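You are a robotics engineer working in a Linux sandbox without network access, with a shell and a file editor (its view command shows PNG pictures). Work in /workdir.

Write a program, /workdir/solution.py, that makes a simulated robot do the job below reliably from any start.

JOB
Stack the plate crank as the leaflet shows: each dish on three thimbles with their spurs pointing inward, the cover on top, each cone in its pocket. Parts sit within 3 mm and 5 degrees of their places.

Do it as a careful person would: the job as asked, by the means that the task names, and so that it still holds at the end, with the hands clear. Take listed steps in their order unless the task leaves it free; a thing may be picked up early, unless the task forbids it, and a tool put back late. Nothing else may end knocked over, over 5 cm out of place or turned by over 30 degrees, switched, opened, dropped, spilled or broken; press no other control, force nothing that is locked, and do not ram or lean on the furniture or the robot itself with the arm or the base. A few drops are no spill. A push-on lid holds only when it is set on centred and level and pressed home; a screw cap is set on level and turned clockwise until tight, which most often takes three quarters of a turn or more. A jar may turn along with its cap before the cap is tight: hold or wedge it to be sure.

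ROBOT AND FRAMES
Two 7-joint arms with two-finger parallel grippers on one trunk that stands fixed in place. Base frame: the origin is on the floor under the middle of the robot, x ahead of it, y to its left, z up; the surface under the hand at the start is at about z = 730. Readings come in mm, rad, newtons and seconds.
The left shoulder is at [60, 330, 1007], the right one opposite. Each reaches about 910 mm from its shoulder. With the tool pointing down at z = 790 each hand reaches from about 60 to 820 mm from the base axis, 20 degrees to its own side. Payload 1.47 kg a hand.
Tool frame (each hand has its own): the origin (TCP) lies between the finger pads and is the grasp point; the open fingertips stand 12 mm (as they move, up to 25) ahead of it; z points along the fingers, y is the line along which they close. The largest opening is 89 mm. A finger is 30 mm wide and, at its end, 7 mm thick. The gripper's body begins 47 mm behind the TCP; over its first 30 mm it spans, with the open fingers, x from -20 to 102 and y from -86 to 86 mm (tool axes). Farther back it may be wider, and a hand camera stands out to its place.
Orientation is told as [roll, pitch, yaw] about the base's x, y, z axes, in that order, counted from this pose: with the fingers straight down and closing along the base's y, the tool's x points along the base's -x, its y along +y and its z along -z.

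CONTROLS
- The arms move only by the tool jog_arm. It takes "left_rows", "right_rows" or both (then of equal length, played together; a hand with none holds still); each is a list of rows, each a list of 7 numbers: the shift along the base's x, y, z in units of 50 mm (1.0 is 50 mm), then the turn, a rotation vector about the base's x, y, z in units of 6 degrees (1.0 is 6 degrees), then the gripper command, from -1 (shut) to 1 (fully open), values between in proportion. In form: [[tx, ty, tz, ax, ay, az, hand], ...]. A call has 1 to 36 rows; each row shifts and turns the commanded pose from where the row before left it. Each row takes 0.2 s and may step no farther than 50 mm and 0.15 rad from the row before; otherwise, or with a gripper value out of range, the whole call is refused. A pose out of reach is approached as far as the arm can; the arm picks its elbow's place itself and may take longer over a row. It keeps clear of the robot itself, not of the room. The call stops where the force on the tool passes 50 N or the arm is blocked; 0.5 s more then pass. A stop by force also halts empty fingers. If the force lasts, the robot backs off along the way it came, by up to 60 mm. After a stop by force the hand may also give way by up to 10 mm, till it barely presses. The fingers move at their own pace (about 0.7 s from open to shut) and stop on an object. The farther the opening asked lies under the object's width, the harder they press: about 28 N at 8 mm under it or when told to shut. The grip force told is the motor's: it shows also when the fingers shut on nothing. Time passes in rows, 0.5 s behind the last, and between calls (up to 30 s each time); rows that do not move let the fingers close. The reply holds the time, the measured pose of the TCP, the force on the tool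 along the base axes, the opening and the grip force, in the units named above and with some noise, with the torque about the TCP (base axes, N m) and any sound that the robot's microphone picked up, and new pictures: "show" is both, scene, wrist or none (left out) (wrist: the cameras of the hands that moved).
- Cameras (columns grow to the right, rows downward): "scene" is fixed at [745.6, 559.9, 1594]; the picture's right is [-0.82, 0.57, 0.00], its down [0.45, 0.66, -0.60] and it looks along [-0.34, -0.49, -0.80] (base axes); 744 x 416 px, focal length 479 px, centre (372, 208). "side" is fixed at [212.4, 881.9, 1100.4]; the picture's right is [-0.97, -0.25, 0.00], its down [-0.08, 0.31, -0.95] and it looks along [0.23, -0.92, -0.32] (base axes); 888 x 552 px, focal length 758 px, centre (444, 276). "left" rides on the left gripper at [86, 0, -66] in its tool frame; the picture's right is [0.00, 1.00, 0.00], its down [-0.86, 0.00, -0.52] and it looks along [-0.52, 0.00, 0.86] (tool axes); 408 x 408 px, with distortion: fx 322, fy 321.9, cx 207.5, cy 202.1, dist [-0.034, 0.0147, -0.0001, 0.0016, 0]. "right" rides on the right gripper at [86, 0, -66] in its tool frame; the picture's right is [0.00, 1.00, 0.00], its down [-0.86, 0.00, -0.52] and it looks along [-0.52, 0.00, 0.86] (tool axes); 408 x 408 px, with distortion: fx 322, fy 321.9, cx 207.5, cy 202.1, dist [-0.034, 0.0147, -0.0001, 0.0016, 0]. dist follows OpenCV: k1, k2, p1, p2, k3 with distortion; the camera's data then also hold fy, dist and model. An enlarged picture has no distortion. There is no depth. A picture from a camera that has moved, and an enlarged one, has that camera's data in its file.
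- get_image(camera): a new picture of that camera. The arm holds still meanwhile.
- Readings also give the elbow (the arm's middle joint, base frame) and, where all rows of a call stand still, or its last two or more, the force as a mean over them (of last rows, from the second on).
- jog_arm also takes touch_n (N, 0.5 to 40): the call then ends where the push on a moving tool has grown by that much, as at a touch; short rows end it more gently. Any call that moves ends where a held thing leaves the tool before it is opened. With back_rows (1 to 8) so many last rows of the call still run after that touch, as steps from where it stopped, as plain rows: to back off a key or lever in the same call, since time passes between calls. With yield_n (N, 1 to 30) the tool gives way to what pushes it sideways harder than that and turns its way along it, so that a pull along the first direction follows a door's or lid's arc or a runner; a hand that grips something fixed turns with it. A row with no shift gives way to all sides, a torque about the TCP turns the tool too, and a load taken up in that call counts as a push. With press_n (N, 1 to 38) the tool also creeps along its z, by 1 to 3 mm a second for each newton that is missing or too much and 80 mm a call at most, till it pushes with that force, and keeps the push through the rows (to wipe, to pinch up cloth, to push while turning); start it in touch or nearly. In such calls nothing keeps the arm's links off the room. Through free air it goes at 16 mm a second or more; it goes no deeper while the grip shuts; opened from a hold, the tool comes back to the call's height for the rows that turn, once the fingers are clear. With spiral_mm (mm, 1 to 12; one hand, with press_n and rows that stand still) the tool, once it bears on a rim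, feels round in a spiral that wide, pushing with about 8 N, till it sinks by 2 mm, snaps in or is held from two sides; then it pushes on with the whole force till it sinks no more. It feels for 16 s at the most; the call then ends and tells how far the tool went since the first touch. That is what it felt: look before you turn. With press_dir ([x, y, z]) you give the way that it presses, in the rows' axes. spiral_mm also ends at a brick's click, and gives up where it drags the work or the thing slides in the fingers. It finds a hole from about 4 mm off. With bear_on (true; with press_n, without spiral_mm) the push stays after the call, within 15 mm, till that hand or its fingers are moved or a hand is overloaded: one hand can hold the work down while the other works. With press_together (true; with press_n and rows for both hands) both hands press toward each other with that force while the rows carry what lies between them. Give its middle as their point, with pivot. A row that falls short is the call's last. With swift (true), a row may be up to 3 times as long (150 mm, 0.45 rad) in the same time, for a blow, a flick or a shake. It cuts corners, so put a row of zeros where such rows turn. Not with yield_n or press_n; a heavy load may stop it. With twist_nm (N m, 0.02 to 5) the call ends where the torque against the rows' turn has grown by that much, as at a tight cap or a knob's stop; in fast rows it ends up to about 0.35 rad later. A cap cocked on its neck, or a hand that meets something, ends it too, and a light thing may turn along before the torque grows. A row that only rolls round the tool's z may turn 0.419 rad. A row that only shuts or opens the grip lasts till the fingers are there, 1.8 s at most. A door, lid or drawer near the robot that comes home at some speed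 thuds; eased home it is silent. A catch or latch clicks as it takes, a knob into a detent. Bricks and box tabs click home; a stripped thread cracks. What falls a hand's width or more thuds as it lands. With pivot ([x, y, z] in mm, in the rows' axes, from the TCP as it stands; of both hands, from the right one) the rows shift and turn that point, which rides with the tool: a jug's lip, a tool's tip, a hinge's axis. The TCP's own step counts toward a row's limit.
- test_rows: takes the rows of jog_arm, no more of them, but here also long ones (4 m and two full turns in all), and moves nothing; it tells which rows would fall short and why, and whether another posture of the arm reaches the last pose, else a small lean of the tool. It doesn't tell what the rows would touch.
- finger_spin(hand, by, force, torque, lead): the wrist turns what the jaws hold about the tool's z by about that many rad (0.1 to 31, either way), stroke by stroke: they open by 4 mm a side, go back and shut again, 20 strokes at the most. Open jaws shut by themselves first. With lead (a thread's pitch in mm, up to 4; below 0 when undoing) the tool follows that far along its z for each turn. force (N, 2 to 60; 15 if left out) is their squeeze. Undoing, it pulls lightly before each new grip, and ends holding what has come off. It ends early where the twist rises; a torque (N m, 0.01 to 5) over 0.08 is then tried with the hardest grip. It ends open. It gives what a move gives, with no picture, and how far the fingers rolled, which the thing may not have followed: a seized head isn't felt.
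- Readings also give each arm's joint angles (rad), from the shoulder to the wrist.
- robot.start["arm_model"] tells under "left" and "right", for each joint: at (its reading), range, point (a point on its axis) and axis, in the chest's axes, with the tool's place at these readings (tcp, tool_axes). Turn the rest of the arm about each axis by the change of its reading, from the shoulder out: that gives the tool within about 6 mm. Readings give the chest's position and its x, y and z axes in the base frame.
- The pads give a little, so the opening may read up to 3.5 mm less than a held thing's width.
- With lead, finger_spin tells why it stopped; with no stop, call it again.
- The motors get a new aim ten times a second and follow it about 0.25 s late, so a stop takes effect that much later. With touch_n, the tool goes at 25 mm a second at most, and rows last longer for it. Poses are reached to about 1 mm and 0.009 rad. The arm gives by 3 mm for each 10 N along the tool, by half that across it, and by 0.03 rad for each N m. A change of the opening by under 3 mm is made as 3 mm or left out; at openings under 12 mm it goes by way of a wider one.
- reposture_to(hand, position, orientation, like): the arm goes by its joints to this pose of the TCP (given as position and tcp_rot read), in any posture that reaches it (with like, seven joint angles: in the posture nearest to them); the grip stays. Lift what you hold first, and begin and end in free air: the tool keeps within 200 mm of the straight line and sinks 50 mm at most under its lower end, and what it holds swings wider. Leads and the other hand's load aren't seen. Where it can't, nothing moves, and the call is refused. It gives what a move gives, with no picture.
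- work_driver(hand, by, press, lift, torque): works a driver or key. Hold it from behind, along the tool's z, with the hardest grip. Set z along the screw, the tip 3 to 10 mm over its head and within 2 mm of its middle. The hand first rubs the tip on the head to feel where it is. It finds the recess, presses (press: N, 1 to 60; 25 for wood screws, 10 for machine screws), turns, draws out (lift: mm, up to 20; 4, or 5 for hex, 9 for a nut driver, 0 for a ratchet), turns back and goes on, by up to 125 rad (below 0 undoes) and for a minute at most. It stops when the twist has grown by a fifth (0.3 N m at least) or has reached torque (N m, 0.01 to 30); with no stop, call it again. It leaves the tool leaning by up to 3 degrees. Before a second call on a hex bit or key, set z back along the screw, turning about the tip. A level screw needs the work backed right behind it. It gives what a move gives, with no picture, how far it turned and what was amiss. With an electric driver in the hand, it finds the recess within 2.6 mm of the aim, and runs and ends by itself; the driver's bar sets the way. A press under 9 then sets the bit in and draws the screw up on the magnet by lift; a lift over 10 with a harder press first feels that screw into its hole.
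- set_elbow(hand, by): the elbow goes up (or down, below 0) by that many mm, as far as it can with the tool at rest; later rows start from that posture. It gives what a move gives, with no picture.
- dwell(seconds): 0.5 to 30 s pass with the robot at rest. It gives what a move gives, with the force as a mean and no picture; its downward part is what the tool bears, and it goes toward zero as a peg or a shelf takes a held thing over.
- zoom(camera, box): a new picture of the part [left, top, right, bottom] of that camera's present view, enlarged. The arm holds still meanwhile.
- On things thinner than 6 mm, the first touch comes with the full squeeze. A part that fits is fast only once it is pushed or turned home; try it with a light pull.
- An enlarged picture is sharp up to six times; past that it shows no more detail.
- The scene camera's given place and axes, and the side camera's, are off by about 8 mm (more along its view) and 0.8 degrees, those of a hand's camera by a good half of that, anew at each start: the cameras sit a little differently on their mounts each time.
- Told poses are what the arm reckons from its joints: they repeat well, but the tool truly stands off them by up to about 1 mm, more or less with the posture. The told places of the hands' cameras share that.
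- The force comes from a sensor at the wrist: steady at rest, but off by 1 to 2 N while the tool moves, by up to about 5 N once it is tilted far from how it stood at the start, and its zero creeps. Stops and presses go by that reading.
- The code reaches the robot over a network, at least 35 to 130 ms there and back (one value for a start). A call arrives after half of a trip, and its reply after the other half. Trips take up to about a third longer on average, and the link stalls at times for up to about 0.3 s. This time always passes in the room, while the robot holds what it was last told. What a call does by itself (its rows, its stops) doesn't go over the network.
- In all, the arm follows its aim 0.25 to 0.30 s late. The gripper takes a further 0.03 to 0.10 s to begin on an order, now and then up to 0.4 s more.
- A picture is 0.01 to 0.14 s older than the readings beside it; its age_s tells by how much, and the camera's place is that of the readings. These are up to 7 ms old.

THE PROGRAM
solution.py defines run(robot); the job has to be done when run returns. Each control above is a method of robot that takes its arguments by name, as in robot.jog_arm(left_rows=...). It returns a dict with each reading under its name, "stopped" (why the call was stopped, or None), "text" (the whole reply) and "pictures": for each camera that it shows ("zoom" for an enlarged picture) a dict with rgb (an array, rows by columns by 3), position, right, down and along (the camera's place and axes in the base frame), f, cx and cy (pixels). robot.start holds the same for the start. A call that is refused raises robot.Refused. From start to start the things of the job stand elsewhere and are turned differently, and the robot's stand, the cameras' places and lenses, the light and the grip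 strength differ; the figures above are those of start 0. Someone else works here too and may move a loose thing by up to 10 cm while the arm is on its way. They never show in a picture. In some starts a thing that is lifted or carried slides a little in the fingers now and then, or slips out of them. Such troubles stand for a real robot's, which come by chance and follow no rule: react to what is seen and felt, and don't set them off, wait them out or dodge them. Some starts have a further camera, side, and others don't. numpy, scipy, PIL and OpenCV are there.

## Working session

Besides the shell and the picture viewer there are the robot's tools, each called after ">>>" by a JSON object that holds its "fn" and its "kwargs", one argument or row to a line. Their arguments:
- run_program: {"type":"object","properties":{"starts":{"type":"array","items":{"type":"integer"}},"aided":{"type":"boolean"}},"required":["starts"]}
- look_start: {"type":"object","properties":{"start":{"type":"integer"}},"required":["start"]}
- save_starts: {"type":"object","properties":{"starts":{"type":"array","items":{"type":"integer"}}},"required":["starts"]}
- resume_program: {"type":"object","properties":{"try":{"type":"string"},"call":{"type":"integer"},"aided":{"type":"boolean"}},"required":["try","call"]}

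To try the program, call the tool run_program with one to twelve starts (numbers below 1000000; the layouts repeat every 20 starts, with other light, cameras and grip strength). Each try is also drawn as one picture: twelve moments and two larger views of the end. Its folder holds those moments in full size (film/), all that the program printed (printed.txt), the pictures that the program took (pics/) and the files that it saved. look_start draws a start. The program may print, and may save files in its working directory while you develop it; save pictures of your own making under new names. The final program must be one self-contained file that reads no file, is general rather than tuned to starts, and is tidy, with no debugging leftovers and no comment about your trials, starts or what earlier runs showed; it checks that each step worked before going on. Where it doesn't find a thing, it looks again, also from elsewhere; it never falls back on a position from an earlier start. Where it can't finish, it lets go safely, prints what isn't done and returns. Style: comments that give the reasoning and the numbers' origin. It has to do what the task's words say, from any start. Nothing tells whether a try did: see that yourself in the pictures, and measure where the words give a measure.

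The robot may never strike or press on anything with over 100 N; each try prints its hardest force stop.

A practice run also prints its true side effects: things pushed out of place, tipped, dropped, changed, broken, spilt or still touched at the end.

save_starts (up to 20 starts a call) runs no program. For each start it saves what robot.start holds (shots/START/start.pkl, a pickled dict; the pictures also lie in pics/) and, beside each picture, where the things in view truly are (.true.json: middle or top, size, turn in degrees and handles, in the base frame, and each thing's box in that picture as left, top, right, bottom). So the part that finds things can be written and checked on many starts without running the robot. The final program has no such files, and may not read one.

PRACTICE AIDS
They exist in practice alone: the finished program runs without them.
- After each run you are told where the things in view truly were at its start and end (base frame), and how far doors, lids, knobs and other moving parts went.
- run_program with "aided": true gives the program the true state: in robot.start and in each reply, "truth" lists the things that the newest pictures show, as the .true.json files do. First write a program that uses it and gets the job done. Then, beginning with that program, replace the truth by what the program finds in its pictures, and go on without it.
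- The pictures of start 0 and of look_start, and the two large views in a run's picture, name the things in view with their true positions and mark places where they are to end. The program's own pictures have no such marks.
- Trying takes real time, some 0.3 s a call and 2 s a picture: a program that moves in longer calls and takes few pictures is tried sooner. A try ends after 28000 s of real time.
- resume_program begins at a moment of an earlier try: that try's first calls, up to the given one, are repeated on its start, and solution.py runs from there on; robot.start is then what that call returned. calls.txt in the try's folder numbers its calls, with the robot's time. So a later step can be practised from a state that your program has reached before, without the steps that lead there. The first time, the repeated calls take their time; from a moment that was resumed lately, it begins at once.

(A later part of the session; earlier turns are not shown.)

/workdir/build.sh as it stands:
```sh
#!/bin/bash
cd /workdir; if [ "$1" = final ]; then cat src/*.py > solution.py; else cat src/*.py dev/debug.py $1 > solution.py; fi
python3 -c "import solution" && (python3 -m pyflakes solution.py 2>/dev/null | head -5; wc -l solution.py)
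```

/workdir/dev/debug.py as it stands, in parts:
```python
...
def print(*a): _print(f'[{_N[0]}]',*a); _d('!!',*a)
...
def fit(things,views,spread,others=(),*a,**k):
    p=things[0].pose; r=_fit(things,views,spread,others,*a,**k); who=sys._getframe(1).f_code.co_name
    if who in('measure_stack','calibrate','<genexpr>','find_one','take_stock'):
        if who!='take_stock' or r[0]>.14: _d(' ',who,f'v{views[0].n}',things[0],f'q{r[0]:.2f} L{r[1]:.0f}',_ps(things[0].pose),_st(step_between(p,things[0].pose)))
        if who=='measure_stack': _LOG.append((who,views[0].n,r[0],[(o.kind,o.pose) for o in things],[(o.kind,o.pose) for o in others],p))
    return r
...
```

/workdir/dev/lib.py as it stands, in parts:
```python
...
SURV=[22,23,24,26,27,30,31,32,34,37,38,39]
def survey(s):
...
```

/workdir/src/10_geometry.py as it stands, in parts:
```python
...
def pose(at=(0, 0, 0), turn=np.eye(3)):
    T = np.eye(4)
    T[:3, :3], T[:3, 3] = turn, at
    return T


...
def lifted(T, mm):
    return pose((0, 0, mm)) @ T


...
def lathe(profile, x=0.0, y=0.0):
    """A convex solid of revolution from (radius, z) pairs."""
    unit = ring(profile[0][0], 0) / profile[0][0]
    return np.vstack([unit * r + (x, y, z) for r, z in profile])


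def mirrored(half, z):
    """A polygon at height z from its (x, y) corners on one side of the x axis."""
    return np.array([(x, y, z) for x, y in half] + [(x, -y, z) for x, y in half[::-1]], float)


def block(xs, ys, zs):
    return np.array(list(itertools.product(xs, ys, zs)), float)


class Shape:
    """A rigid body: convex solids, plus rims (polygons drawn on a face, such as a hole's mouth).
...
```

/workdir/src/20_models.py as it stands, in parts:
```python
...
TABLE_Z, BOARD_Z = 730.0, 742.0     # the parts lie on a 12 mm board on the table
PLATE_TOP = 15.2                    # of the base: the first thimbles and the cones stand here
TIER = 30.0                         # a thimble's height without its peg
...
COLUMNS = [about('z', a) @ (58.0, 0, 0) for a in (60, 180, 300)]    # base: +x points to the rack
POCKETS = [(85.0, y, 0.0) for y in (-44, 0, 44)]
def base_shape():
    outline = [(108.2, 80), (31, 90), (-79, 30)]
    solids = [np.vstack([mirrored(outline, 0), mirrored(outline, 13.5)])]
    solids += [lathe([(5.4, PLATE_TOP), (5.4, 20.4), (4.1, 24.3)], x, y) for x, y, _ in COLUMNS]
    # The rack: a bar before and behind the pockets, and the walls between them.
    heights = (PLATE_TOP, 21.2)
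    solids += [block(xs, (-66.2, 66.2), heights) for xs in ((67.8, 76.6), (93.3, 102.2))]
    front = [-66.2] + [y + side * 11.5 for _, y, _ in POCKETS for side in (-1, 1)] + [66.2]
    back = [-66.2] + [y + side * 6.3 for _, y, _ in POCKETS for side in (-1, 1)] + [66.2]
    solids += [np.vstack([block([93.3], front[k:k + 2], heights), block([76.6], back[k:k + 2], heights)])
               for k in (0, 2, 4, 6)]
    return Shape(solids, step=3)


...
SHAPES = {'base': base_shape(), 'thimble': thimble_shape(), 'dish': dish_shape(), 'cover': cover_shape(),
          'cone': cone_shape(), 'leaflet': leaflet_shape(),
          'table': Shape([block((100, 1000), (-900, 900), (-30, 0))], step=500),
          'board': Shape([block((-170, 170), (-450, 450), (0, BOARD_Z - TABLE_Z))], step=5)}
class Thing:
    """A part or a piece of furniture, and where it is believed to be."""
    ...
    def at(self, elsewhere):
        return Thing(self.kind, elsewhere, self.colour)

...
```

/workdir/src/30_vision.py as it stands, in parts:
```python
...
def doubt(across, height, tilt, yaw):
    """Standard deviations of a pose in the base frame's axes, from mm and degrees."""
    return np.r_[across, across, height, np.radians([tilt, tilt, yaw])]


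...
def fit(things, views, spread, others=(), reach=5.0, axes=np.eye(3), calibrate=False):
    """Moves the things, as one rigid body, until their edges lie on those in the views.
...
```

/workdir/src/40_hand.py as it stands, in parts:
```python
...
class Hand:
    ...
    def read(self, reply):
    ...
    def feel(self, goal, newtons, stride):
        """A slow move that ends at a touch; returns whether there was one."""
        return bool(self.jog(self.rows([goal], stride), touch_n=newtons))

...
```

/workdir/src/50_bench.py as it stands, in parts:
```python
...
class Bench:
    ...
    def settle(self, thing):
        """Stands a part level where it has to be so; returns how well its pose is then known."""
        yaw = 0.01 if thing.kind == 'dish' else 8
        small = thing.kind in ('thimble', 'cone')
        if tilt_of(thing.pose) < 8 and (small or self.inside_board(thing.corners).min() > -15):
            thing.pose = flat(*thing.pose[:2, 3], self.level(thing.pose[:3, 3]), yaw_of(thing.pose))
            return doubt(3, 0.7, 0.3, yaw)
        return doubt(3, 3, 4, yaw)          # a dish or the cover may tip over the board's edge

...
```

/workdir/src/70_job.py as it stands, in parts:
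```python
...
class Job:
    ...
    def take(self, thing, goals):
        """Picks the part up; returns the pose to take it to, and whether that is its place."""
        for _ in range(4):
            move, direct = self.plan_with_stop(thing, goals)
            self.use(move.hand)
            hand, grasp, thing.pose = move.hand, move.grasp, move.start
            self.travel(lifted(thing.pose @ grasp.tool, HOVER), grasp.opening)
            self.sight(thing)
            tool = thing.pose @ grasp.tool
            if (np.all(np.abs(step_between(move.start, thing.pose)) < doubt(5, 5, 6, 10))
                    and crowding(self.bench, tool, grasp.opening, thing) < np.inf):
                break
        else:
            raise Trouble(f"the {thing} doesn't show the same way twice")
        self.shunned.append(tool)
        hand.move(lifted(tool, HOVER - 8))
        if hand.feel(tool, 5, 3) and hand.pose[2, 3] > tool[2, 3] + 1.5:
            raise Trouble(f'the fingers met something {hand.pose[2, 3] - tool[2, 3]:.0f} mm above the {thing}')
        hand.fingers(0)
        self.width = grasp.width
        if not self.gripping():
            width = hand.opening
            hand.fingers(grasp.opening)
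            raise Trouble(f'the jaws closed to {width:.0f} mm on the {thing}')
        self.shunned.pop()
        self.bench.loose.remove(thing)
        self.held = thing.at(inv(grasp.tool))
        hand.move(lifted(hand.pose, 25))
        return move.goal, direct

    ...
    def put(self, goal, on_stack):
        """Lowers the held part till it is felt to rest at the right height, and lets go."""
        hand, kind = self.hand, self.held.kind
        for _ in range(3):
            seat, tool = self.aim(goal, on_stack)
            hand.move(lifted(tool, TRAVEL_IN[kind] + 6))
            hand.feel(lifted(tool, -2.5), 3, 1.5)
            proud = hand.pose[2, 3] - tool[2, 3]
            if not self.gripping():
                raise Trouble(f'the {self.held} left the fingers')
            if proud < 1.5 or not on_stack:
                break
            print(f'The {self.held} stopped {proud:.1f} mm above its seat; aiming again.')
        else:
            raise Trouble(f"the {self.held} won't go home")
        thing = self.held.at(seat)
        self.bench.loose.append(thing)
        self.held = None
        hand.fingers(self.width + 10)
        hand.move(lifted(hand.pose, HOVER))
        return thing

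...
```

```bash
cd /workdir && ./build.sh && cat dev/lib.py && ls runs | tail -5
```

```text
1397 solution.py
import glob,pickle,json,sys,time,os
from PIL import Image
for _f in sorted(glob.glob('/workdir/src/*.py')): exec(compile(open(_f).read(),_f,'exec'))
def truth(s):
    t=json.load(open(glob.glob(f'/workdir/shots/{s%20}/pics/*scene.true.json')[0])); t=t if isinstance(t,list) else t.get('things',t)
    out=[]
    for o in t:
        c=np.array(o['centre']); a=o['yaw']+90
        if 'base' in o['name']: out.append(Thing('base',flat(c[0],c[1],742,a-180)@pose((-14.5,0,0))))
        elif 'thimble' in o['name']: out.append(Thing('thimble',flat(c[0],c[1],742,a)@pose((-9,0,0))))
        else: out.append(Thing('dish',flat(c[0],c[1],742,0)))
    return out
def overlay(view,things,sc=1.0,label='',others=()):
    im=cv2.resize(view.rgb,None,fx=sc,fy=sc,interpolation=cv2.INTER_CUBIC if sc>=1 else cv2.INTER_AREA)
    m=cv2.resize(view.usable,im.shape[1::-1])>.5; im[cv2.morphologyEx(m.astype(np.uint8),cv2.MORPH_GRADIENT,np.ones((2,2)))>0]=(255,0,255)
    if things:
        e=Edges(view,things,others,1.25)
        if e.count:
            for u,w in zip((view.project(e.points)+.5)*sc-.5,e.nearest(.5)[1]): cv2.circle(im,tuple(np.round(u*16).astype(int).tolist()),11,(0,255,255) if w>.3 else (255,0,0),-1,cv2.LINE_AA,4)
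    cv2.putText(im,label,(4,14),0,.45,(255,255,0),1); return im
def mont(ims,n,out='/workdir/pics/a.png'):
    ims=list(ims)
    while len(ims)%n: ims.append(0*ims[0])
    Image.fromarray(np.vstack([np.hstack(ims[i:i+n]) for i in range(0,len(ims),n)])).save(out)
def ps(T): return f'({T[0,3]:.1f},{T[1,3]:.1f},{T[2,3]:.1f}) yaw {yaw_of(T):.1f} tilt {tilt_of(T):.1f}'
class FakeHand:
    def __init__(s,d): s.__dict__.update(d); s.opening=89; s.mount_doubt=1.5; s.lens=dict(f=322); s.offset=np.array([0,0,d.get('rise',0)]) if 'offset' not in d else d['offset']; s.cast=d.get('cast',np.zeros(2))
def mkview(h,v):
    C=v['told_tool']@h.told_mount
    return View(h,dict(rgb=v['rgb'],f=v['f'],cx=v['centre'][0]+.5,cy=v['centre'][1]+.5,position=C[:3,3],right=C[:3,0],down=C[:3,1],along=C[:3,2]))
SURV=[22,23,24,26,27,30,31,32,34,37,38,39]
def survey(s):
    d=pickle.load(open(glob.glob(f'/workdir/runs/010_start{s}/survey.pkl')[0],'rb')); out={}
    off=d['right']['base'][:3,3]-d['left']['base'][:3,3]
    for side,n in (('right',6),('left',4)):
        h=FakeHand(d[side]['hand'])
        if side=='left':
            for v in d[side]['V']: v['told_tool']=pose(off)@v['told_tool']
        V=[mkview(h,v) for v in d[side]['V']]; out[side]=V[:n]; out[side+'_cal']=V[n:n+4]; out[side+'_leaf']=V[-1]
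    out['base']=Thing('base',d['right']['base']); out['all']=out['right']+out['left']; return out
def mosaic(views,z=750,xs=(180,850),ys=(-700,560)):
    X,Y=np.meshgrid(np.arange(xs[1],xs[0],-1.),np.arange(ys[1],ys[0],-1.),indexing='ij'); P=np.stack([X,Y,0*X+z],-1)
    best=np.full(X.shape,1e9); out=np.zeros(X.shape+(3,),np.uint8)
    for v in views:
        uv=v.project(P); d=np.where(sample(v.usable,uv)>.99,norm(P-v.camera[:3,3],axis=-1),1e10); m=d<best; out[m]=sample(v.rgb,uv)[m]; best[m]=d[m]
    return out
010_start32
010_start34
010_start37
010_start38
010_start39
```

>>> {"fn": "run_program", "kwargs": {
  "starts": [1],
  "aided": true
}}

```text
start 1: the program ran to its end; ended at 227 s after 137 calls; force stops 0; side effects: none; picture: runs/011_start1/film.png
truly, at the start (base frame, mm): crank base middle [375.0, 40.0, 754.0], turned 93.0 degrees; kiln thimble middle [245.0, -158.0, 761.0], turned 16.0 degrees; kiln thimble middle [383.0, -91.0, 761.0], turned -19.0 degrees; kiln thimble middle [266.0, -88.0, 761.0], turned 95.0 degrees; glazed dish middle [267.0, 408.0, 750.0], turned 108.0 degrees; kiln thimble middle [297.0, -219.0, 761.0], turned 39.0 degrees; kiln thimble middle [355.0, -224.0, 761.0], turned 143.0 degrees; kiln thimble middle [458.0, -222.0, 761.0], turned 43.0 degrees; glazed dish middle [415.0, 205.0, 750.0], turned -90.0 degrees; kiln thimble middle [277.0, -293.0, 761.0], turned 117.0 degrees; kiln thimble middle [366.0, -317.0, 761.0], turned 118.0 degrees; kiln thimble middle [475.0, -372.0, 761.0], turned 77.0 degrees; glazed dish middle [290.0, 205.0, 750.0], turned -90.0 degrees; kiln thimble middle [567.0, -304.0, 761.0], turned 158.0 degrees; kiln thimble middle [280.0, -383.0, 761.0], turned 134.0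 degrees; kiln thimble middle [557.0, -389.0, 761.0], turned 78.0 degrees
truly, at the end (base frame, mm): crank base middle [375.0, 40.0, 754.0], turned 93.0 degrees; kiln thimble middle [388.0, -2.0, 777.0], turned 32.0 degrees; kiln thimble middle [384.0, 82.0, 778.0], turned 152.0 degrees; kiln thimble middle [313.0, 37.0, 778.0], turned -88.0 degrees; glazed dish middle [362.0, 38.0, 775.0], turned 109.0 degrees; kiln thimble middle [297.0, -219.0, 761.0], turned 39.0 degrees; kiln thimble middle [355.0, -224.0, 761.0], turned 143.0 degrees; kiln thimble middle [458.0, -222.0, 761.0], turned 43.0 degrees; glazed dish middle [415.0, 205.0, 750.0], turned -90.0 degrees; kiln thimble middle [277.0, -293.0, 761.0], turned 117.0 degrees; kiln thimble middle [366.0, -317.0, 761.0], turned 118.0 degrees; kiln thimble middle [475.0, -372.0, 761.0], turned 77.0 degrees; glazed dish middle [290.0, 205.0, 750.0], turned -90.0 degrees; kiln thimble middle [567.0, -304.0, 761.0], turned 158.0 degrees; kiln thimble middle [280.0, -383.0, 761.0], turned 134.0 degrees; kiln thimble middle [557.0, -389.0, 761.0], turned 78.0 degrees
[130] Trying again: the blue dish sits 1.9 mm and 0.5 degrees off its place (edges matched: 89%).
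[135] Stopping: the hands have no way to take the blue dish. Not done: blue dish, thimble, thimble, thimble, green dish, thimble, thimble, thimble, pink dish, thimble, thimble, thimble, white dish, cover, orange cone, yellow cone, purple cone
```

```bash
cd /workdir && cat runs/011_start1/debug.txt | cut -c1-260; ls runs/011_start1 runs/011_start1/pics | head -60
```

```text
[14 21s]   find_one v0 base q0.38 L3005 (359.4,35.7,742.0) y1.6 t0.0 d(-2.6,7.7,-0.0|0.0,0.0,-3.4)
[14 21s]   find_one v0 base q0.14 L2716 (313.5,-368.8,742.0) y-179.8 t0.0 d(-0.5,-8.8,-0.0|0.0,-0.0,0.2)
[14 21s]   find_one v0 base q0.12 L1983 (592.8,-599.5,742.0) y29.9 t0.0 d(2.8,-7.5,0.0|-0.0,-0.0,4.9)
[14 21s]   find_one v0 base q0.64 L3168 (362.8,33.7,729.9) y2.4 t0.0 d(0.8,-2.3,-0.1|0.0,0.0,2.4)
[14 21s]   find_one v0 base q0.29 L3452 (532.6,41.4,730.0) y-177.6 t0.0 d(-1.4,-2.6,-0.0|0.0,-0.0,-2.6)
[14 21s]   find_one v0 base q0.19 L2868 (561.9,-598.2,730.0) y81.9 t0.0 d(3.9,-6.2,-0.0|-0.0,0.0,-3.1)
[14 21s]   find_one v0 base q0.28 L3087 (358.9,19.7,754.0) y2.1 t0.0 d(-3.1,-4.3,0.0|0.0,0.0,-2.9)
[14 21s]   find_one v0 base q0.12 L1947 (588.3,-593.8,754.0) y28.4 t0.0 d(2.3,-5.8,-0.0|-0.0,-0.0,3.4)
[14 21s]   find_one v0 base q0.14 L3758 (681.6,-109.1,754.0) y179.8 t0.0 d(-4.4,-5.1,-0.0|0.0,-0.0,-0.2)
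[18 32s]   feel True d(-0.4,-0.4,7.6|0.0,0.0,-0.2) [-0.2  0.   0.2] 0.0
[31 48s]   calibrate v6 base q0.67 L6676 (361.3,38.9,742.0) y2.7 t0.0 d(-1.4,5.2,-0.0|0.0,0.0,0.3)
[31 48s]   <genexpr> v6 base q0.70 L1717 (361.3,38.7,741.9) y2.6 t0.1 d(-0.0,-0.2,-0.1|0.0,0.0,-0.1)
[31 48s]   <genexpr> v7 base q0.68 L1719 (361.3,39.1,742.0) y2.7 t0.1 d(-0.0,0.2,-0.0|0.0,0.1,-0.0)
[31 48s]   <genexpr> v8 base q0.66 L1729 (361.3,38.7,741.9) y2.7 t0.1 d(-0.0,-0.2,-0.1|-0.1,0.0,0.0)
[31 48s]   <genexpr> v9 base q0.65 L1513 (361.4,39.1,742.1) y2.7 t0.0 d(0.1,0.2,0.1|0.0,-0.0,0.0)
[49 81s]   feel True d(0.2,-0.8,8.2|-0.1,-0.1,-0.0) [-0.3  0.5  0.8] 0.0
[62 98s]   calibrate v15 base q0.68 L6653 (360.9,38.7,742.0) y2.8 t0.1 d(-0.5,-0.2,0.0|-0.0,0.0,0.1)
[62 98s]   <genexpr> v15 base q0.69 L1506 (361.0,38.6,742.0) y2.8 t0.1 d(0.1,-0.2,0.0|-0.0,-0.0,0.0)
[62 98s]   <genexpr> v16 base q0.71 L1722 (360.8,38.8,741.9) y2.9 t0.1 d(-0.1,0.1,-0.1|0.0,0.1,0.1)
[62 98s]   <genexpr> v17 base q0.69 L1698 (360.9,38.6,741.6) y2.8 t0.0 d(0.0,-0.1,-0.4|0.0,-0.1,-0.0)
[62 98s]   <genexpr> v18 base q0.66 L1726 (360.7,38.9,742.3) y2.8 t0.1 d(-0.2,0.1,0.3|0.0,0.1,-0.0)
[62 98s]   find_one v0 board q0.52 L8485 (401.7,3.8,729.9) y-0.0 t0.0 d(-0.3,-8.2,-0.1|0.0,0.0,-0.0)
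[62 98s]   find_one v0 board q0.52 L8204 (401.7,73.8,729.9) y-0.0 t0.0 d(-0.3,-2.2,-0.1|0.0,0.0,-0.0)
[62 98s]   find_one v0 board q0.18 L7321 (366.2,3.6,730.0) y-0.3 t0.0 d(0.2,-8.4,0.0|0.0,0.0,-0.3)
[62 98s]   find_one v10 leaflet q0.71 L1263 (624.3,22.7,730.0) y2.8 t0.0 d(0.3,0.7,0.0|-0.0,-0.0,-0.2)
[62 98s]   find_one v10 leaflet q0.50 L1366 (626.0,-11.6,730.0) y2.8 t0.0 d(2.0,-5.6,0.0|-0.0,-0.0,-0.2)
[62 98s]   find_one v10 leaflet q0.46 L1562 (572.8,-46.0,730.0) y0.1 t0.0 d(-7.2,0.0,0.0|0.0,-0.0,-1.4)
[62 98s]   take_stock v0 dish q0.89 L665 (268.7,406.8,741.8) y0.0 t0.1 d(-1.3,1.8,-0.2|0.1,0.1,0.0)
[62 98s]   take_stock v0 dish q0.81 L974 (291.7,204.2,741.0) y0.0 t0.1 d(-0.8,1.7,-1.0|0.1,0.1,0.0)
[62 98s]   take_stock v0 dish q0.74 L1452 (416.3,364.1,740.8) y-0.0 t0.2 d(1.3,1.6,-1.2|-0.1,0.1,-0.0)
[62 98s]   take_stock v0 dish q0.79 L2264 (417.1,204.0,740.0) y-0.0 t0.5 d(-0.4,1.5,-2.0|0.1,-0.5,0.0)
[62 98s]   take_stock v0 dish q0.17 L1013 (602.0,-577.5,729.6) y0.1 t6.5 d(4.5,2.5,-0.4|-5.9,-2.7,-0.0)
[62 98s]   take_stock v0 dish q0.20 L1219 (528.8,-574.0,726.8) y0.4 t9.9 d(3.8,-4.0,-3.2|-6.2,-7.8,-0.0)
[62 98s]   take_stock v0 dish q0.21 L1222 (549.8,-570.6,736.7) y-0.2 t7.2 d(-5.2,1.9,6.7|-6.0,4.0,-0.0)
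[62 98s]   take_stock v0 cover q0.63 L2956 (519.8,284.8,742.1) y0.1 t0.3 d(-0.2,-0.2,0.1|-0.3,-0.0,0.1)
[62 98s]   take_stock v0 cone q0.47 L810 (558.0,-171.3,742.5) y-104.3 t0.1 d(-0.0,1.2,0.5|-0.0,-0.1,0.7)
[62 98s]   take_stock v0 cone q0.46 L771 (419.0,-360.5,742.3) y-115.1 t0.1 d(2.0,-0.5,0.3|-0.1,0.0,-10.1)
[62 98s]   take_stock v0 cone q0.47 L541 (506.3,-302.2,742.1) y13.3 t0.1 d(-0.7,0.8,0.1|-0.0,-0.1,-1.7)
[62 98s]   take_stock v0 cone q0.15 L620 (501.5,-288.2,742.0) y-63.7 t0.1 d(3.5,-0.2,-0.0|0.0,0.0,-3.7)
[62 98s]   take_stock v0 cone q0.16 L736 (577.1,-192.4,729.6) y-62.2 t0.0 d(-1.9,-0.4,-0.4|0.0,-0.0,-2.2)
[62 98s]   take_stock v0 cone q0.17 L750 (578.6,-179.5,730.0) y-174.1 t0.1 d(-3.4,-2.5,0.0|-0.0,-0.1,5.9)
[62 98s]   take_stock v0 thimble q0.53 L810 (464.9,-229.7,742.1) y133.3 t0.0 d(-0.1,-0.2,0.1|-0.0,0.0,-1.7)
[62 98s]   take_stock v0 thimble q0.51 L564 (374.5,-313.6,742.3) y-151.8 t0.1 d(1.0,-0.1,0.3|-0.1,-0.0,-1.8)
[62 98s]   take_stock v0 thimble q0.48 L903 (484.5,-373.8,741.8) y168.4 t0.0 d(0.0,-0.3,-0.2|0.0,0.0,3.4)
[62 98s]   take_stock v0 thimble q0.50 L247 (276.6,-87.9,742.1) y-175.0 t0.0 d(0.6,0.6,0.1|0.0,0.0,5.0)
[62 98s]   take_stock v0 thimble q0.52 L348 (287.1,-377.0,741.9) y-135.6 t0.0 d(0.6,-0.5,-0.1|0.0,0.0,-0.6)
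[62 98s]   take_stock v0 thimble q0.44 L1066 (566.6,-390.9,742.2) y168.5 t0.0 d(1.1,0.6,0.2|0.0,-0.0,3.5)
[62 98s]   take_stock v0 thimble q0.46 L230 (286.2,-289.2,742.0) y-152.1 t0.0 d(1.2,-1.2,0.0|-0.0,0.0,-2.1)
[62 98s]   take_stock v0 thimble q0.50 L659 (380.8,-100.8,741.3) y70.2 t0.1 d(-0.2,-0.3,-0.7|-0.1,-0.0,-4.8)
[62 98s]   take_stock v0 thimble q0.48 L321 (304.4,-226.7,742.2) y129.3 t0.0 d(2.9,-0.2,0.2|0.0,0.0,9.3)
[62 98s]   take_stock v0 thimble q0.32 L256 (283.1,-420.8,742.0) y-9.1 t0.0 d(-0.4,0.7,-0.0|0.0,0.0,5.9)
[62 98s]   take_stock v0 thimble q0.44 L1063 (570.2,-296.1,741.7) y-111.0 t0.0 d(1.7,-0.6,-0.3|0.0,0.0,-6.0)
[62 98s]   take_stock v0 thimble q0.47 L520 (361.1,-217.3,742.6) y-125.7 t0.0 d(1.1,-1.3,0.6|-0.0,0.0,-5.7)
[62 98s]   take_stock v0 thimble q0.22 L265 (661.7,-600.9,730.0) y110.2 t0.0 d(-1.3,-0.9,0.0|0.0,0.0,5.2)
[62 98s]   take_stock v0 thimble q0.19 L268 (261.6,-175.3,742.0) y125.3 t0.0 d(-3.9,1.7,-0.0|-0.0,-0.0,5.3)
[62 98s]   take_stock v0 thimble q0.45 L317 (248.5,-168.0,741.9) y106.2 t0.0 d(1.0,-1.5,-0.1|0.0,0.0,1.2)
[62 98s]   take_stock v0 thimble q0.14 L270 (668.1,-626.8,730.0) y-122.6 t0.0 d(2.1,1.7,-0.0|-0.0,0.0,-2.6)
[62 98s]   take_stock v0 thimble q0.20 L266 (608.5,-501.7,730.0) y-44.7 t0.0 d(-0.5,-2.2,0.0|-0.0,-0.0,0.3)
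[62 98s]   take_stock v0 thimble q0.14 L330 (302.2,-393.6,742.0) y105.9 t0.0 d(-0.8,-3.6,0.0|0.0,0.0,0.9)
[62 98s]   take_stock v0 thimble q0.14 L384 (262.1,-375.2,742.1) y26.4 t0.0 d(1.1,1.3,0.1|0.0,-0.0,-3.6)
[62 98s]   take_stock v0 thimble q0.20 L262 (641.0,-605.6,730.0) y68.6 t0.0 d(0.5,0.4,0.0|0.0,-0.0,-6.4)
[62 98s]   take_stock v0 thimble q0.20 L240 (313.6,440.1,742.0) y155.4 t0.0 d(0.1,0.6,-0.0|-0.0,0.0,5.4)
[62 98s]   take_stock v0 thimble q0.25 L265 (252.1,-420.9,742.0) y-9.0 t0.0 d(0.1,2.1,-0.0|0.0,-0.0,6.0)
[62 98s]   take_stock v0 thimble q0.31 L280 (660.6,-582.7,730.0) y119.6 t0.0 d(-2.4,-0.7,-0.0|0.0,-0.0,-0.4)
[62 98s]   take_stock v0 thimble q0.23 L265 (185.3,-453.5,730.0) y80.5 t0.0 d(-0.7,1.0,0.0|0.0,-0.0,5.5)
[62 98s] stock 13s blue dish [269. 407. 742.], pink dish [292. 204. 741.], green dish [417. 204. 740.], white dish [416. 364. 741.], cover [520. 285. 742.], purple cone [ 558. -171.  743.], orange cone [ 506. -302.  742.], yellow cone [ 419. -360.  742.], thim
[63 98s] plan thimble (380.8,-100.8,741.3) y70.2 t0.1 left cost 0.1 w22 az-45 lean0 at[ 0.  0. 37.] tw 78/-126 0.1s
[66 115s]   sight v19 thimble q0.69 (380.0,-100.4,742.0) y71.2 t0.0 d(-0.9,0.4,-0.0|0.0,0.0,1.0) 0.4s
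[68 120s]   feel False d(-0.5,0.4,-0.6|0.3,0.1,0.1) [-0.3 -0.2  0.3] 35.6
[69 121s]   fingers 0 21.6 [-0.2 -0.2  0.3]
[73 128s]   measure_held v20 thimble q0.61 (386.8,89.4,801.5) y-116.7 t0.4 d(-0.1,-0.8,0.2|0.1,0.4,0.2) 0.0s
[73 128s]   measure_held v20 thimble q0.61 (386.8,89.4,801.6) y-116.7 t0.4 d(-0.2,-0.8,0.3|0.1,0.4,0.2) 0.2s
[73 128s]   measure_stack v20 base q0.69 L370 (362.2,38.9,742.2) y2.7 t0.0 d(0.8,0.0,0.2|-0.0,0.0,0.1)
[75 133s]   feel True d(0.4,0.1,3.0|-0.1,-0.1,-0.1) [-0.5  0.2  0.4] 21.6
[76 134s]   fingers 32 32.8 [-0.2  0.1  0.5]
[78 135s]   measure_stack v21 base q0.76 L352 (362.1,39.2,741.9) y2.7 t0.0 d(0.8,0.3,-0.1|-0.0,0.0,-0.0)
[78 135s]   check v21 thimble q0.78 (389.1,90.3,757.6) y-117.7 t0.0 d(0.3,-0.4,0.6|-0.0,-0.0,-0.3) 0.0s
[79 135s] plan thimble (276.6,-87.9,742.1) y-175.0 t0.0 left cost 0.1 w22 az45 lean0 at[ 0.  0. 37.] tw -67/98 0.0s
[83 138s]   sight v22 thimble q0.75 (275.3,-87.1,742.2) y-175.0 t0.0 d(-1.3,0.8,0.2|-0.0,0.0,-0.0) 0.4s
[85 143s]   feel False d(0.1,0.2,-0.8|0.1,-0.3,-0.2) [-0.3  0.3  0.1] 36.8
[86 144s]   fingers 0 21.6 [-0.3  0.2  0.1]
[90 152s]   measure_held v23 thimble q0.60 (302.6,36.5,802.6) y3.0 t0.9 d(-0.9,-0.2,0.2|0.1,-0.6,0.1) 0.0s
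[90 152s]   measure_held v23 thimble q0.60 (302.6,36.5,802.6) y3.0 t0.9 d(-0.9,-0.2,0.2|0.1,-0.6,0.1) 0.2s
[90 152s]   measure_stack v23 base q0.74 L194 (360.8,39.0,742.2) y2.7 t0.0 d(-0.5,0.1,0.2|-0.0,0.0,0.1)
[92 156s]   feel True d(-0.2,0.3,2.7|0.0,0.1,-0.4) [-0.3  0.3  0.3] 21.6
[93 157s]   fingers 32 32.8 [-0.2  0.2  0.2]
[95 158s]   measure_stack v24 base q0.90 L119 (361.0,38.9,742.1) y2.7 t0.0 d(-0.3,-0.0,0.1|0.0,0.0,0.1)
[95 158s]   check v24 thimble q0.65 (303.5,35.7,757.4) y1.9 t0.3 d(0.5,-0.4,0.2|0.3,0.0,-0.8) 0.0s
[96 158s] plan thimble (248.5,-168.0,741.9) y106.2 t0.0 left cost 0.1 w22 az75 lean0 at[ 0.  0. 37.] tw -110/-117 0.1s
[100 166s]   sight v25 thimble q0.79 (247.4,-167.2,742.1) y105.7 t0.0 d(-1.1,0.9,0.1|-0.0,0.0,-0.5) 0.4s
[102 171s]   feel False d(0.2,-0.1,-0.8|-0.3,0.1,-0.0) [-0.3  0.1  0. ] 36.8
[103 172s]   fingers 0 22.0 [-0.4  0.3  0.1]
[107 176s]   measure_held v26 thimble q0.62 (393.2,-9.9,803.2) y122.3 t0.7 d(0.5,-0.3,0.6|0.8,0.4,-0.2) 0.0s
[107 176s]   measure_held v26 thimble q0.62 (393.1,-10.0,803.5) y122.2 t0.6 d(0.4,-0.4,0.8|0.8,0.1,-0.3) 0.2s
[107 176s]   measure_stack v26 base q0.73 L527 (361.7,39.0,742.1) y2.8 t0.0 d(0.4,0.0,0.1|0.0,0.0,0.1)
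[109 180s]   feel True d(0.4,-0.4,2.9|0.2,-0.1,-0.0) [-0.4  0.2  0.6] 22.0
[110 181s]   fingers 32 32.8 [-0.4  0.2  0.2]
[112 182s]   measure_stack v27 base q0.80 L355 (362.1,38.8,741.6) y2.7 t0.0 d(0.8,-0.1,-0.4|-0.0,0.0,0.0)
[112 182s]   check v27 thimble q0.76 (393.2,-10.2,757.5) y122.6 t0.1 d(-0.2,-0.1,0.7|-0.1,0.1,-0.1) 0.0s
[113 182s] plan blue dish (268.7,406.8,741.8) y0.0 t0.1 left cost 0.0 w8 az-90 lean0 at[41.  0. 32.] tw -1/75 0.2s
[117 192s]   sight v28 blue dish q0.94 (267.1,407.4,741.1) y120.0 t0.2 d(-1.5,0.6,-0.9|0.1,-0.2,-0.0) 0.0s
[119 196s]   feel False d(-0.1,-0.7,0.5|-0.1,-0.0,-0.1) [-0.3  0.3  0.3] 24.8
[120 197s]   fingers 0 7.6 [-0.4  0.3  0.1]
[125 203s]   measure_held v29 blue dish q0.72 (361.0,38.8,809.7) y122.9 t0.1 d(-0.5,0.4,-0.3|0.1,-0.2,-0.0) 0.0s
[125 203s]   measure_held v29 blue dish q0.72 (361.0,38.7,809.6) y122.9 t0.1 d(-0.6,0.4,-0.4|0.1,-0.2,-0.0) 0.2s
[125 203s]   measure_stack v29 base q0.73 L386 (361.6,38.9,743.3) y2.8 t0.0 d(0.2,0.0,1.3|0.0,-0.0,0.1)
[127 210s]   feel True d(0.1,-0.1,0.4|-0.3,-0.1,-0.1) [-0.7  0.2  0.4] 7.6
[128 211s]   fingers 18 18.8 [-0.5  0.4  0.3]
[130 212s]   measure_stack v30 base q0.50 L516 (361.2,39.1,742.6) y2.7 t0.0 d(-0.1,0.2,0.6|0.0,-0.0,-0.0)
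[130 212s]   check v30 blue dish q0.89 (362.4,37.7,766.4) y122.7 t0.5 d(1.2,-1.4,-0.4|0.2,-0.5,0.0) 0.0s
[130 212s] !! Trying again: the blue dish sits 1.9 mm and 0.5 degrees off its place (edges matched: 89%).
[132 213s] plan blue dish (362.4,37.7,766.4) y122.7 t0.5 left cost 0.0 w8 az-90 lean0 at[41.  0. 32.] tw -61/75 0.2s
[135 219s]   sight v31 blue dish q0.40 (360.2,40.9,742.4) y-12.3 t0.0 d(-2.2,3.2,0.4|-0.0,0.0,0.0) 0.0s
[135 219s] plan blue dish (360.2,40.9,742.4) y-12.3 t0.0 NONE 0.5s
[135 219s] plan blue dish (360.2,40.9,742.4) y-12.3 t0.0 NONE 0.7s
[135 219s] plan blue dish (360.2,40.9,742.4) y-12.3 t0.0 NONE 0.6s
[135 219s] plan blue dish (360.2,40.9,742.4) y-12.3 t0.0 NONE 0.6s
[135 219s] !! Stopping: the hands have no way to take the blue dish. Not done: blue dish, thimble, thimble, thimble, green dish, thimble, thimble, thimble, pink dish, thimble, thimble, thimble, white dish, cover, orange cone, yellow cone, purple cone
runs/011_start1:
calls.txt
debug.pkl
debug.txt
film
film.png
pics
printed.txt
solution.py

runs/011_start1/pics:
000_left.json
000_left.png
000_right.json
000_right.png
000_scene.json
000_scene.png
000_side.json
000_side.png
005_zoom.json
005_zoom.png
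007_zoom.json
007_zoom.png
009_zoom.json
009_zoom.png
012_zoom.json
012_zoom.png
014_zoom.json
014_zoom.png
017_zoom.json
017_zoom.png
027_zoom.json
027_zoom.png
031_zoom.json
031_zoom.png
035_zoom.json
035_zoom.png
038_zoom.json
038_zoom.png
042_zoom.json
042_zoom.png
048_zoom.json
048_zoom.png
051_zoom.json
051_zoom.png
053_zoom.json
053_zoom.png
055_zoom.json
055_zoom.png
065_zoom.json
065_zoom.png
069_zoom.json
069_zoom.png
073_zoom.json
073_zoom.png
076_zoom.json
076_zoom.png
081_zoom.json
081_zoom.png
090_zoom.json
```

View /workdir/runs/011_start1/film.png

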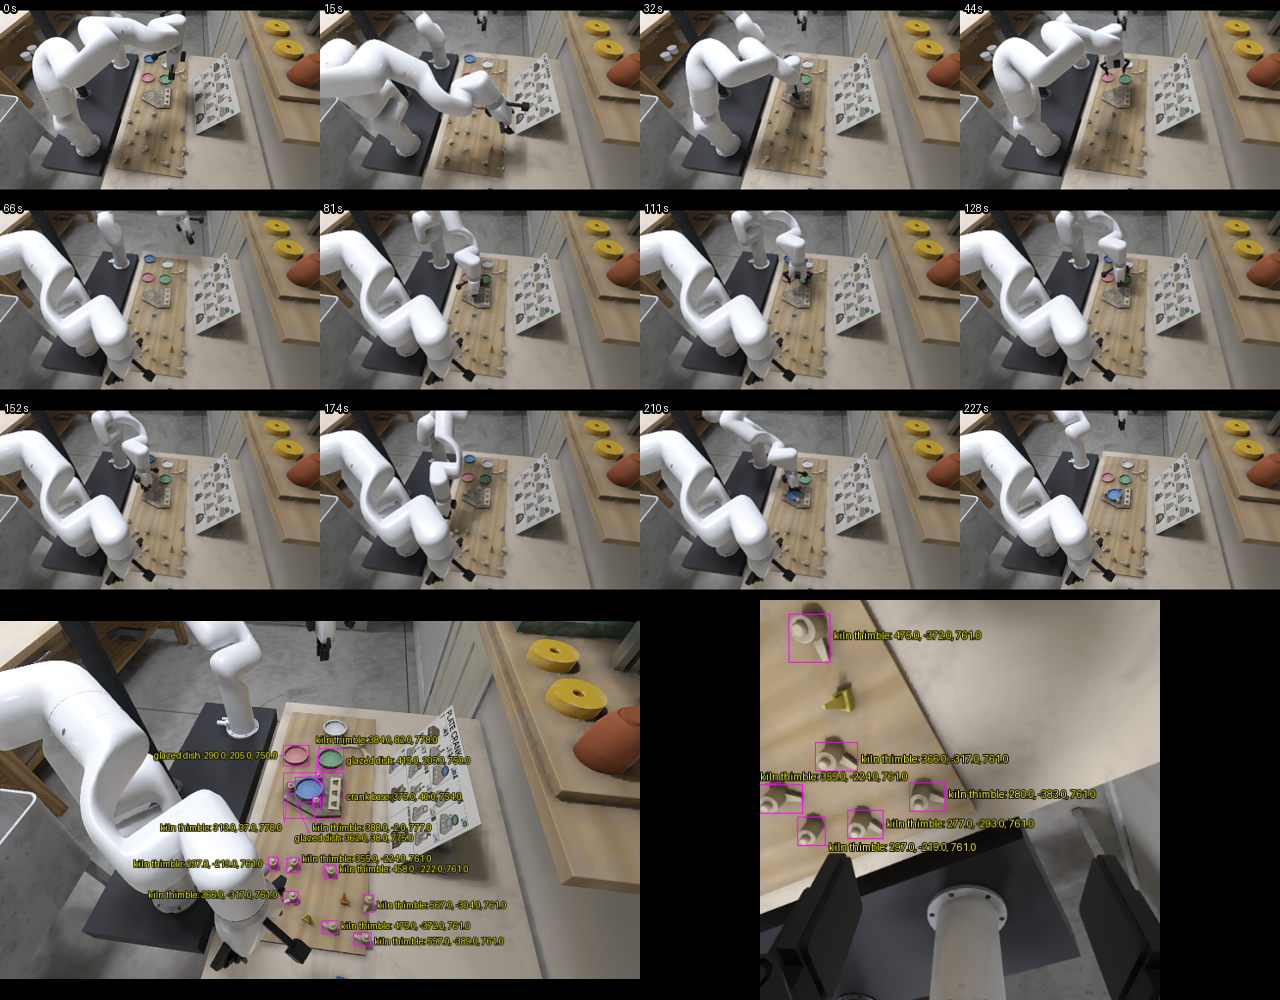

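```bash
cd /workdir && cat > dev/t8.py <<'EOF'
exec(open('/workdir/dev/lib.py').read())
# heights of base features, hand shifted so that the plate is at 16
def mk(o,pg,rk):
    P=16.
    outline = [(108.2, 80), (31, 90), (-79, 30)]
    solids = [np.vstack([mirrored(outline, 0), mirrored(outline, o)])]
    solids += [lathe([(5.4, P), (5.4, pg-3.9), (4.1, pg)], x, y) for x, y, _ in COLUMNS]
    heights = (P, rk)
    solids += [block(xs, (-66.2, 66.2), heights) for xs in ((67.8, 76.6), (93.3, 102.2))]
    front = [-66.2] + [y + side * 11.5 for _, y, _ in POCKETS for side in (-1, 1)] + [66.2]
    back = [-66.2] + [y + side * 6.3 for _, y, _ in POCKETS for side in (-1, 1)] + [66.2]
    solids += [np.vstack([block([93.3], front[k:k + 2], heights), block([76.6], back[k:k + 2], heights)]) for k in (0, 2, 4, 6)]
    return Shape(solids, step=3)
S=[survey(s) for s in SURV[:6]]
for d in S:
    for side in ('right','left'):
        h=d[side+'_cal'][0].hand; h.offset=h.offset+(0,0,.8); h.m0=h.mount
for o,pg,rk in [(13.5,25,22),(14,25,22),(14.5,25,22),(15,25,22),(14,25,21.5),(14,25,22.5),(14,24.3,22),(14,25.7,22)]:
    SHAPES['base']=mk(o,pg,rk); q=[]
    for d in S:
        for side in ('right','left'):
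            V=d[side+'_cal']; V[0].hand.mount=V[0].hand.m0; b=Thing('base',d['base'].pose)
            q.append(fit([b],V,doubt(15,.05,.05,4),reach=3,calibrate=True)[0])
    print(o,pg,rk,np.round(np.mean(q),4))
EOF
python3 dev/t8.py
```

```text
13.5 25 22 0.71
14 25 22 0.7168
14.5 25 22 0.7196
15 25 22 0.7171
14 25 21.5 0.7229
14 25 22.5 0.7056
14 24.3 22 0.715
14 25.7 22 0.715
```

```bash
cd /workdir && python3 - <<'EOF'
import re
def sub(f,a,b):
    s=open(f).read(); assert s.count(a)==1,(f,a,s.count(a)); open(f,'w').write(s.replace(a,b))
m='src/20_models.py'; j='src/70_job.py'; b='src/50_bench.py'
sub(m,'PLATE_TOP = 15.2 ','PLATE_TOP = 16.0 ')
sub(m,'mirrored(outline, 13.5)','mirrored(outline, 14.4)')
sub(m,'(5.4, 20.4), (4.1, 24.3)','(5.4, 21.1), (4.1, 25)')
sub(m,'(PLATE_TOP, 21.2)','(PLATE_TOP, 21.7)')
sub(j,'''        self.held = thing.at(inv(grasp.tool))
''','''        self.held = thing.at(inv(hand.pose) @ thing.pose)
        self.held.pose[1, 3] = inv(grasp.tool)[1, 3]        # the jaws centre what they grip
''')
sub(j,"hand.feel(lifted(tool, -2.5), 3, 1.5)","hand.feel(lifted(tool, 0.6 if kind == 'dish' else -2.5), 3, 1.5)")
sub(b,'''        small = thing.kind in ('thimble', 'cone')
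''','''        small = thing.kind in ('thimble', 'cone')
        if thing.pose[2, 3] > BOARD_Z + 10:
            return doubt(2, 1, 2, yaw)
''')
EOF
cat > dev/sub.py <<'EOF'
import glob
def sub(f,a,b):
    f=glob.glob(f'/workdir/src/{f}*.py')[0]; s=open(f).read(); assert s.count(a)==1,(f,a,s.count(a)); open(f,'w').write(s.replace(a,b))
EOF
sed -i "s/if who!='take_stock' or r\[0\]>.14: _d/if who in('measure_stack','calibrate') or who=='find_one' and r[0]>.45: _d/" dev/debug.py && ./build.sh
```

```text
1400 solution.py
```

>>> {"fn": "run_program", "kwargs": {
  "starts": [1],
  "aided": true
}}

```text
start 1: the program ran to its end; ended at 909 s after 666 calls; force stops 0; side effects: none; picture: runs/012_start1/film.png
truly, at the start (base frame, mm): crank base middle [375.0, 40.0, 754.0], turned 93.0 degrees; kiln thimble middle [245.0, -158.0, 761.0], turned 16.0 degrees; kiln thimble middle [383.0, -91.0, 761.0], turned -19.0 degrees; kiln thimble middle [266.0, -88.0, 761.0], turned 95.0 degrees; glazed dish middle [267.0, 408.0, 750.0], turned 108.0 degrees; kiln thimble middle [297.0, -219.0, 761.0], turned 39.0 degrees; kiln thimble middle [355.0, -224.0, 761.0], turned 143.0 degrees; kiln thimble middle [458.0, -222.0, 761.0], turned 43.0 degrees; glazed dish middle [415.0, 205.0, 750.0], turned -90.0 degrees; kiln thimble middle [277.0, -293.0, 761.0], turned 117.0 degrees; kiln thimble middle [366.0, -317.0, 761.0], turned 118.0 degrees; kiln thimble middle [475.0, -372.0, 761.0], turned 77.0 degrees; glazed dish middle [290.0, 205.0, 750.0], turned -90.0 degrees; kiln thimble middle [567.0, -304.0, 761.0], turned 158.0 degrees; kiln thimble middle [280.0, -383.0, 761.0], turned 134.0 degrees; kiln thimble middle [557.0, -389.0, 761.0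], turned 78.0 degrees
truly, at the end (base frame, mm): crank base middle [376.0, 40.0, 754.0], turned 93.0 degrees; kiln thimble middle [313.0, 37.0, 777.0], turned -88.0 degrees; kiln thimble middle [383.0, 82.0, 777.0], turned 152.0 degrees; kiln thimble middle [383.0, 83.0, 837.0], turned 151.0 degrees; glazed dish middle [361.0, 38.0, 775.0], turned 109.0 degrees; kiln thimble middle [384.0, 83.0, 807.0], turned 153.0 degrees; kiln thimble middle [388.0, -2.0, 777.0], turned 33.0 degrees; kiln thimble middle [313.0, 37.0, 807.0], turned -89.0 degrees; glazed dish middle [361.0, 41.0, 805.0], turned -178.0 degrees; kiln thimble middle [388.0, -2.0, 807.0], turned 31.0 degrees; kiln thimble middle [313.0, 38.0, 837.0], turned -86.0 degrees; kiln thimble middle [313.0, 38.0, 867.0], turned -86.0 degrees; glazed dish middle [362.0, 40.0, 835.0], turned -114.0 degrees; kiln thimble middle [388.0, -2.0, 837.0], turned 32.0 degrees; kiln thimble middle [384.0, 83.0, 867.0], turned 152.0 degrees; kiln thimble middle [388.0, -2.0, 867.0], turned 32.0 degrees
[73] Trying again: the thimble isn't where it was seen.
[218] Trying again: the green dish sits 2.2 mm and 0.5 degrees off its place (edges matched: 83%).
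[231] The green dish stopped 1.9 mm above its seat; aiming again.
[238] Trying again: the green dish sits 2.3 mm and 0.3 degrees off its place (edges matched: 89%).
[265] Trying again: the thimble isn't where it was seen.
[332] The pink dish stopped 1.9 mm above its seat; aiming again.
[336] The pink dish stopped 1.6 mm above its seat; aiming again.
[414] Trying again: the white dish sits 2.0 mm and 0.3 degrees off its place (edges matched: 86%).
[464] Trying again: the orange cone has shifted too far in the fingers.
[488] The orange cone stopped 5.0 mm above its seat; aiming again.
[492] The orange cone stopped 5.3 mm above its seat; aiming again.
[496] The orange cone stopped 4.8 mm above its seat; aiming again.
[496] Trying again: the orange cone won't go home.
[518] The orange cone stopped 5.2 mm above its seat; aiming again.
[522] The orange cone stopped 5.6 mm above its seat; aiming again.
[526] The orange cone stopped 5.4 mm above its seat; aiming again.
[526] Trying again: the orange cone won't go home.
[546] Trying again: the orange cone has shifted too far in the fingers.
[568] The orange cone stopped 5.9 mm above its seat; aiming again.
[572] The orange cone stopped 5.6 mm above its seat; aiming again.
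[576] The orange cone stopped 5.5 mm above its seat; aiming again.
[576] Trying again: the orange cone won't go home.
[598] The orange cone stopped 6.1 mm above its seat; aiming again.
[602] The orange cone stopped 5.3 mm above its seat; aiming again.
[606] The orange cone stopped 5.3 mm above its seat; aiming again.
[606] Trying again: the orange cone won't go home.
[626] Trying again: the orange cone has shifted too far in the fingers.
[648] The orange cone stopped 5.7 mm above its seat; aiming again.
[652] The orange cone stopped 5.8 mm above its seat; aiming again.
[656] The orange cone stopped 6.1 mm above its seat; aiming again.
[656] Trying again: the orange cone won't go home.
[664] Stopping: the orange cone didn't get into its place. Not done: orange cone, yellow cone, purple cone
```

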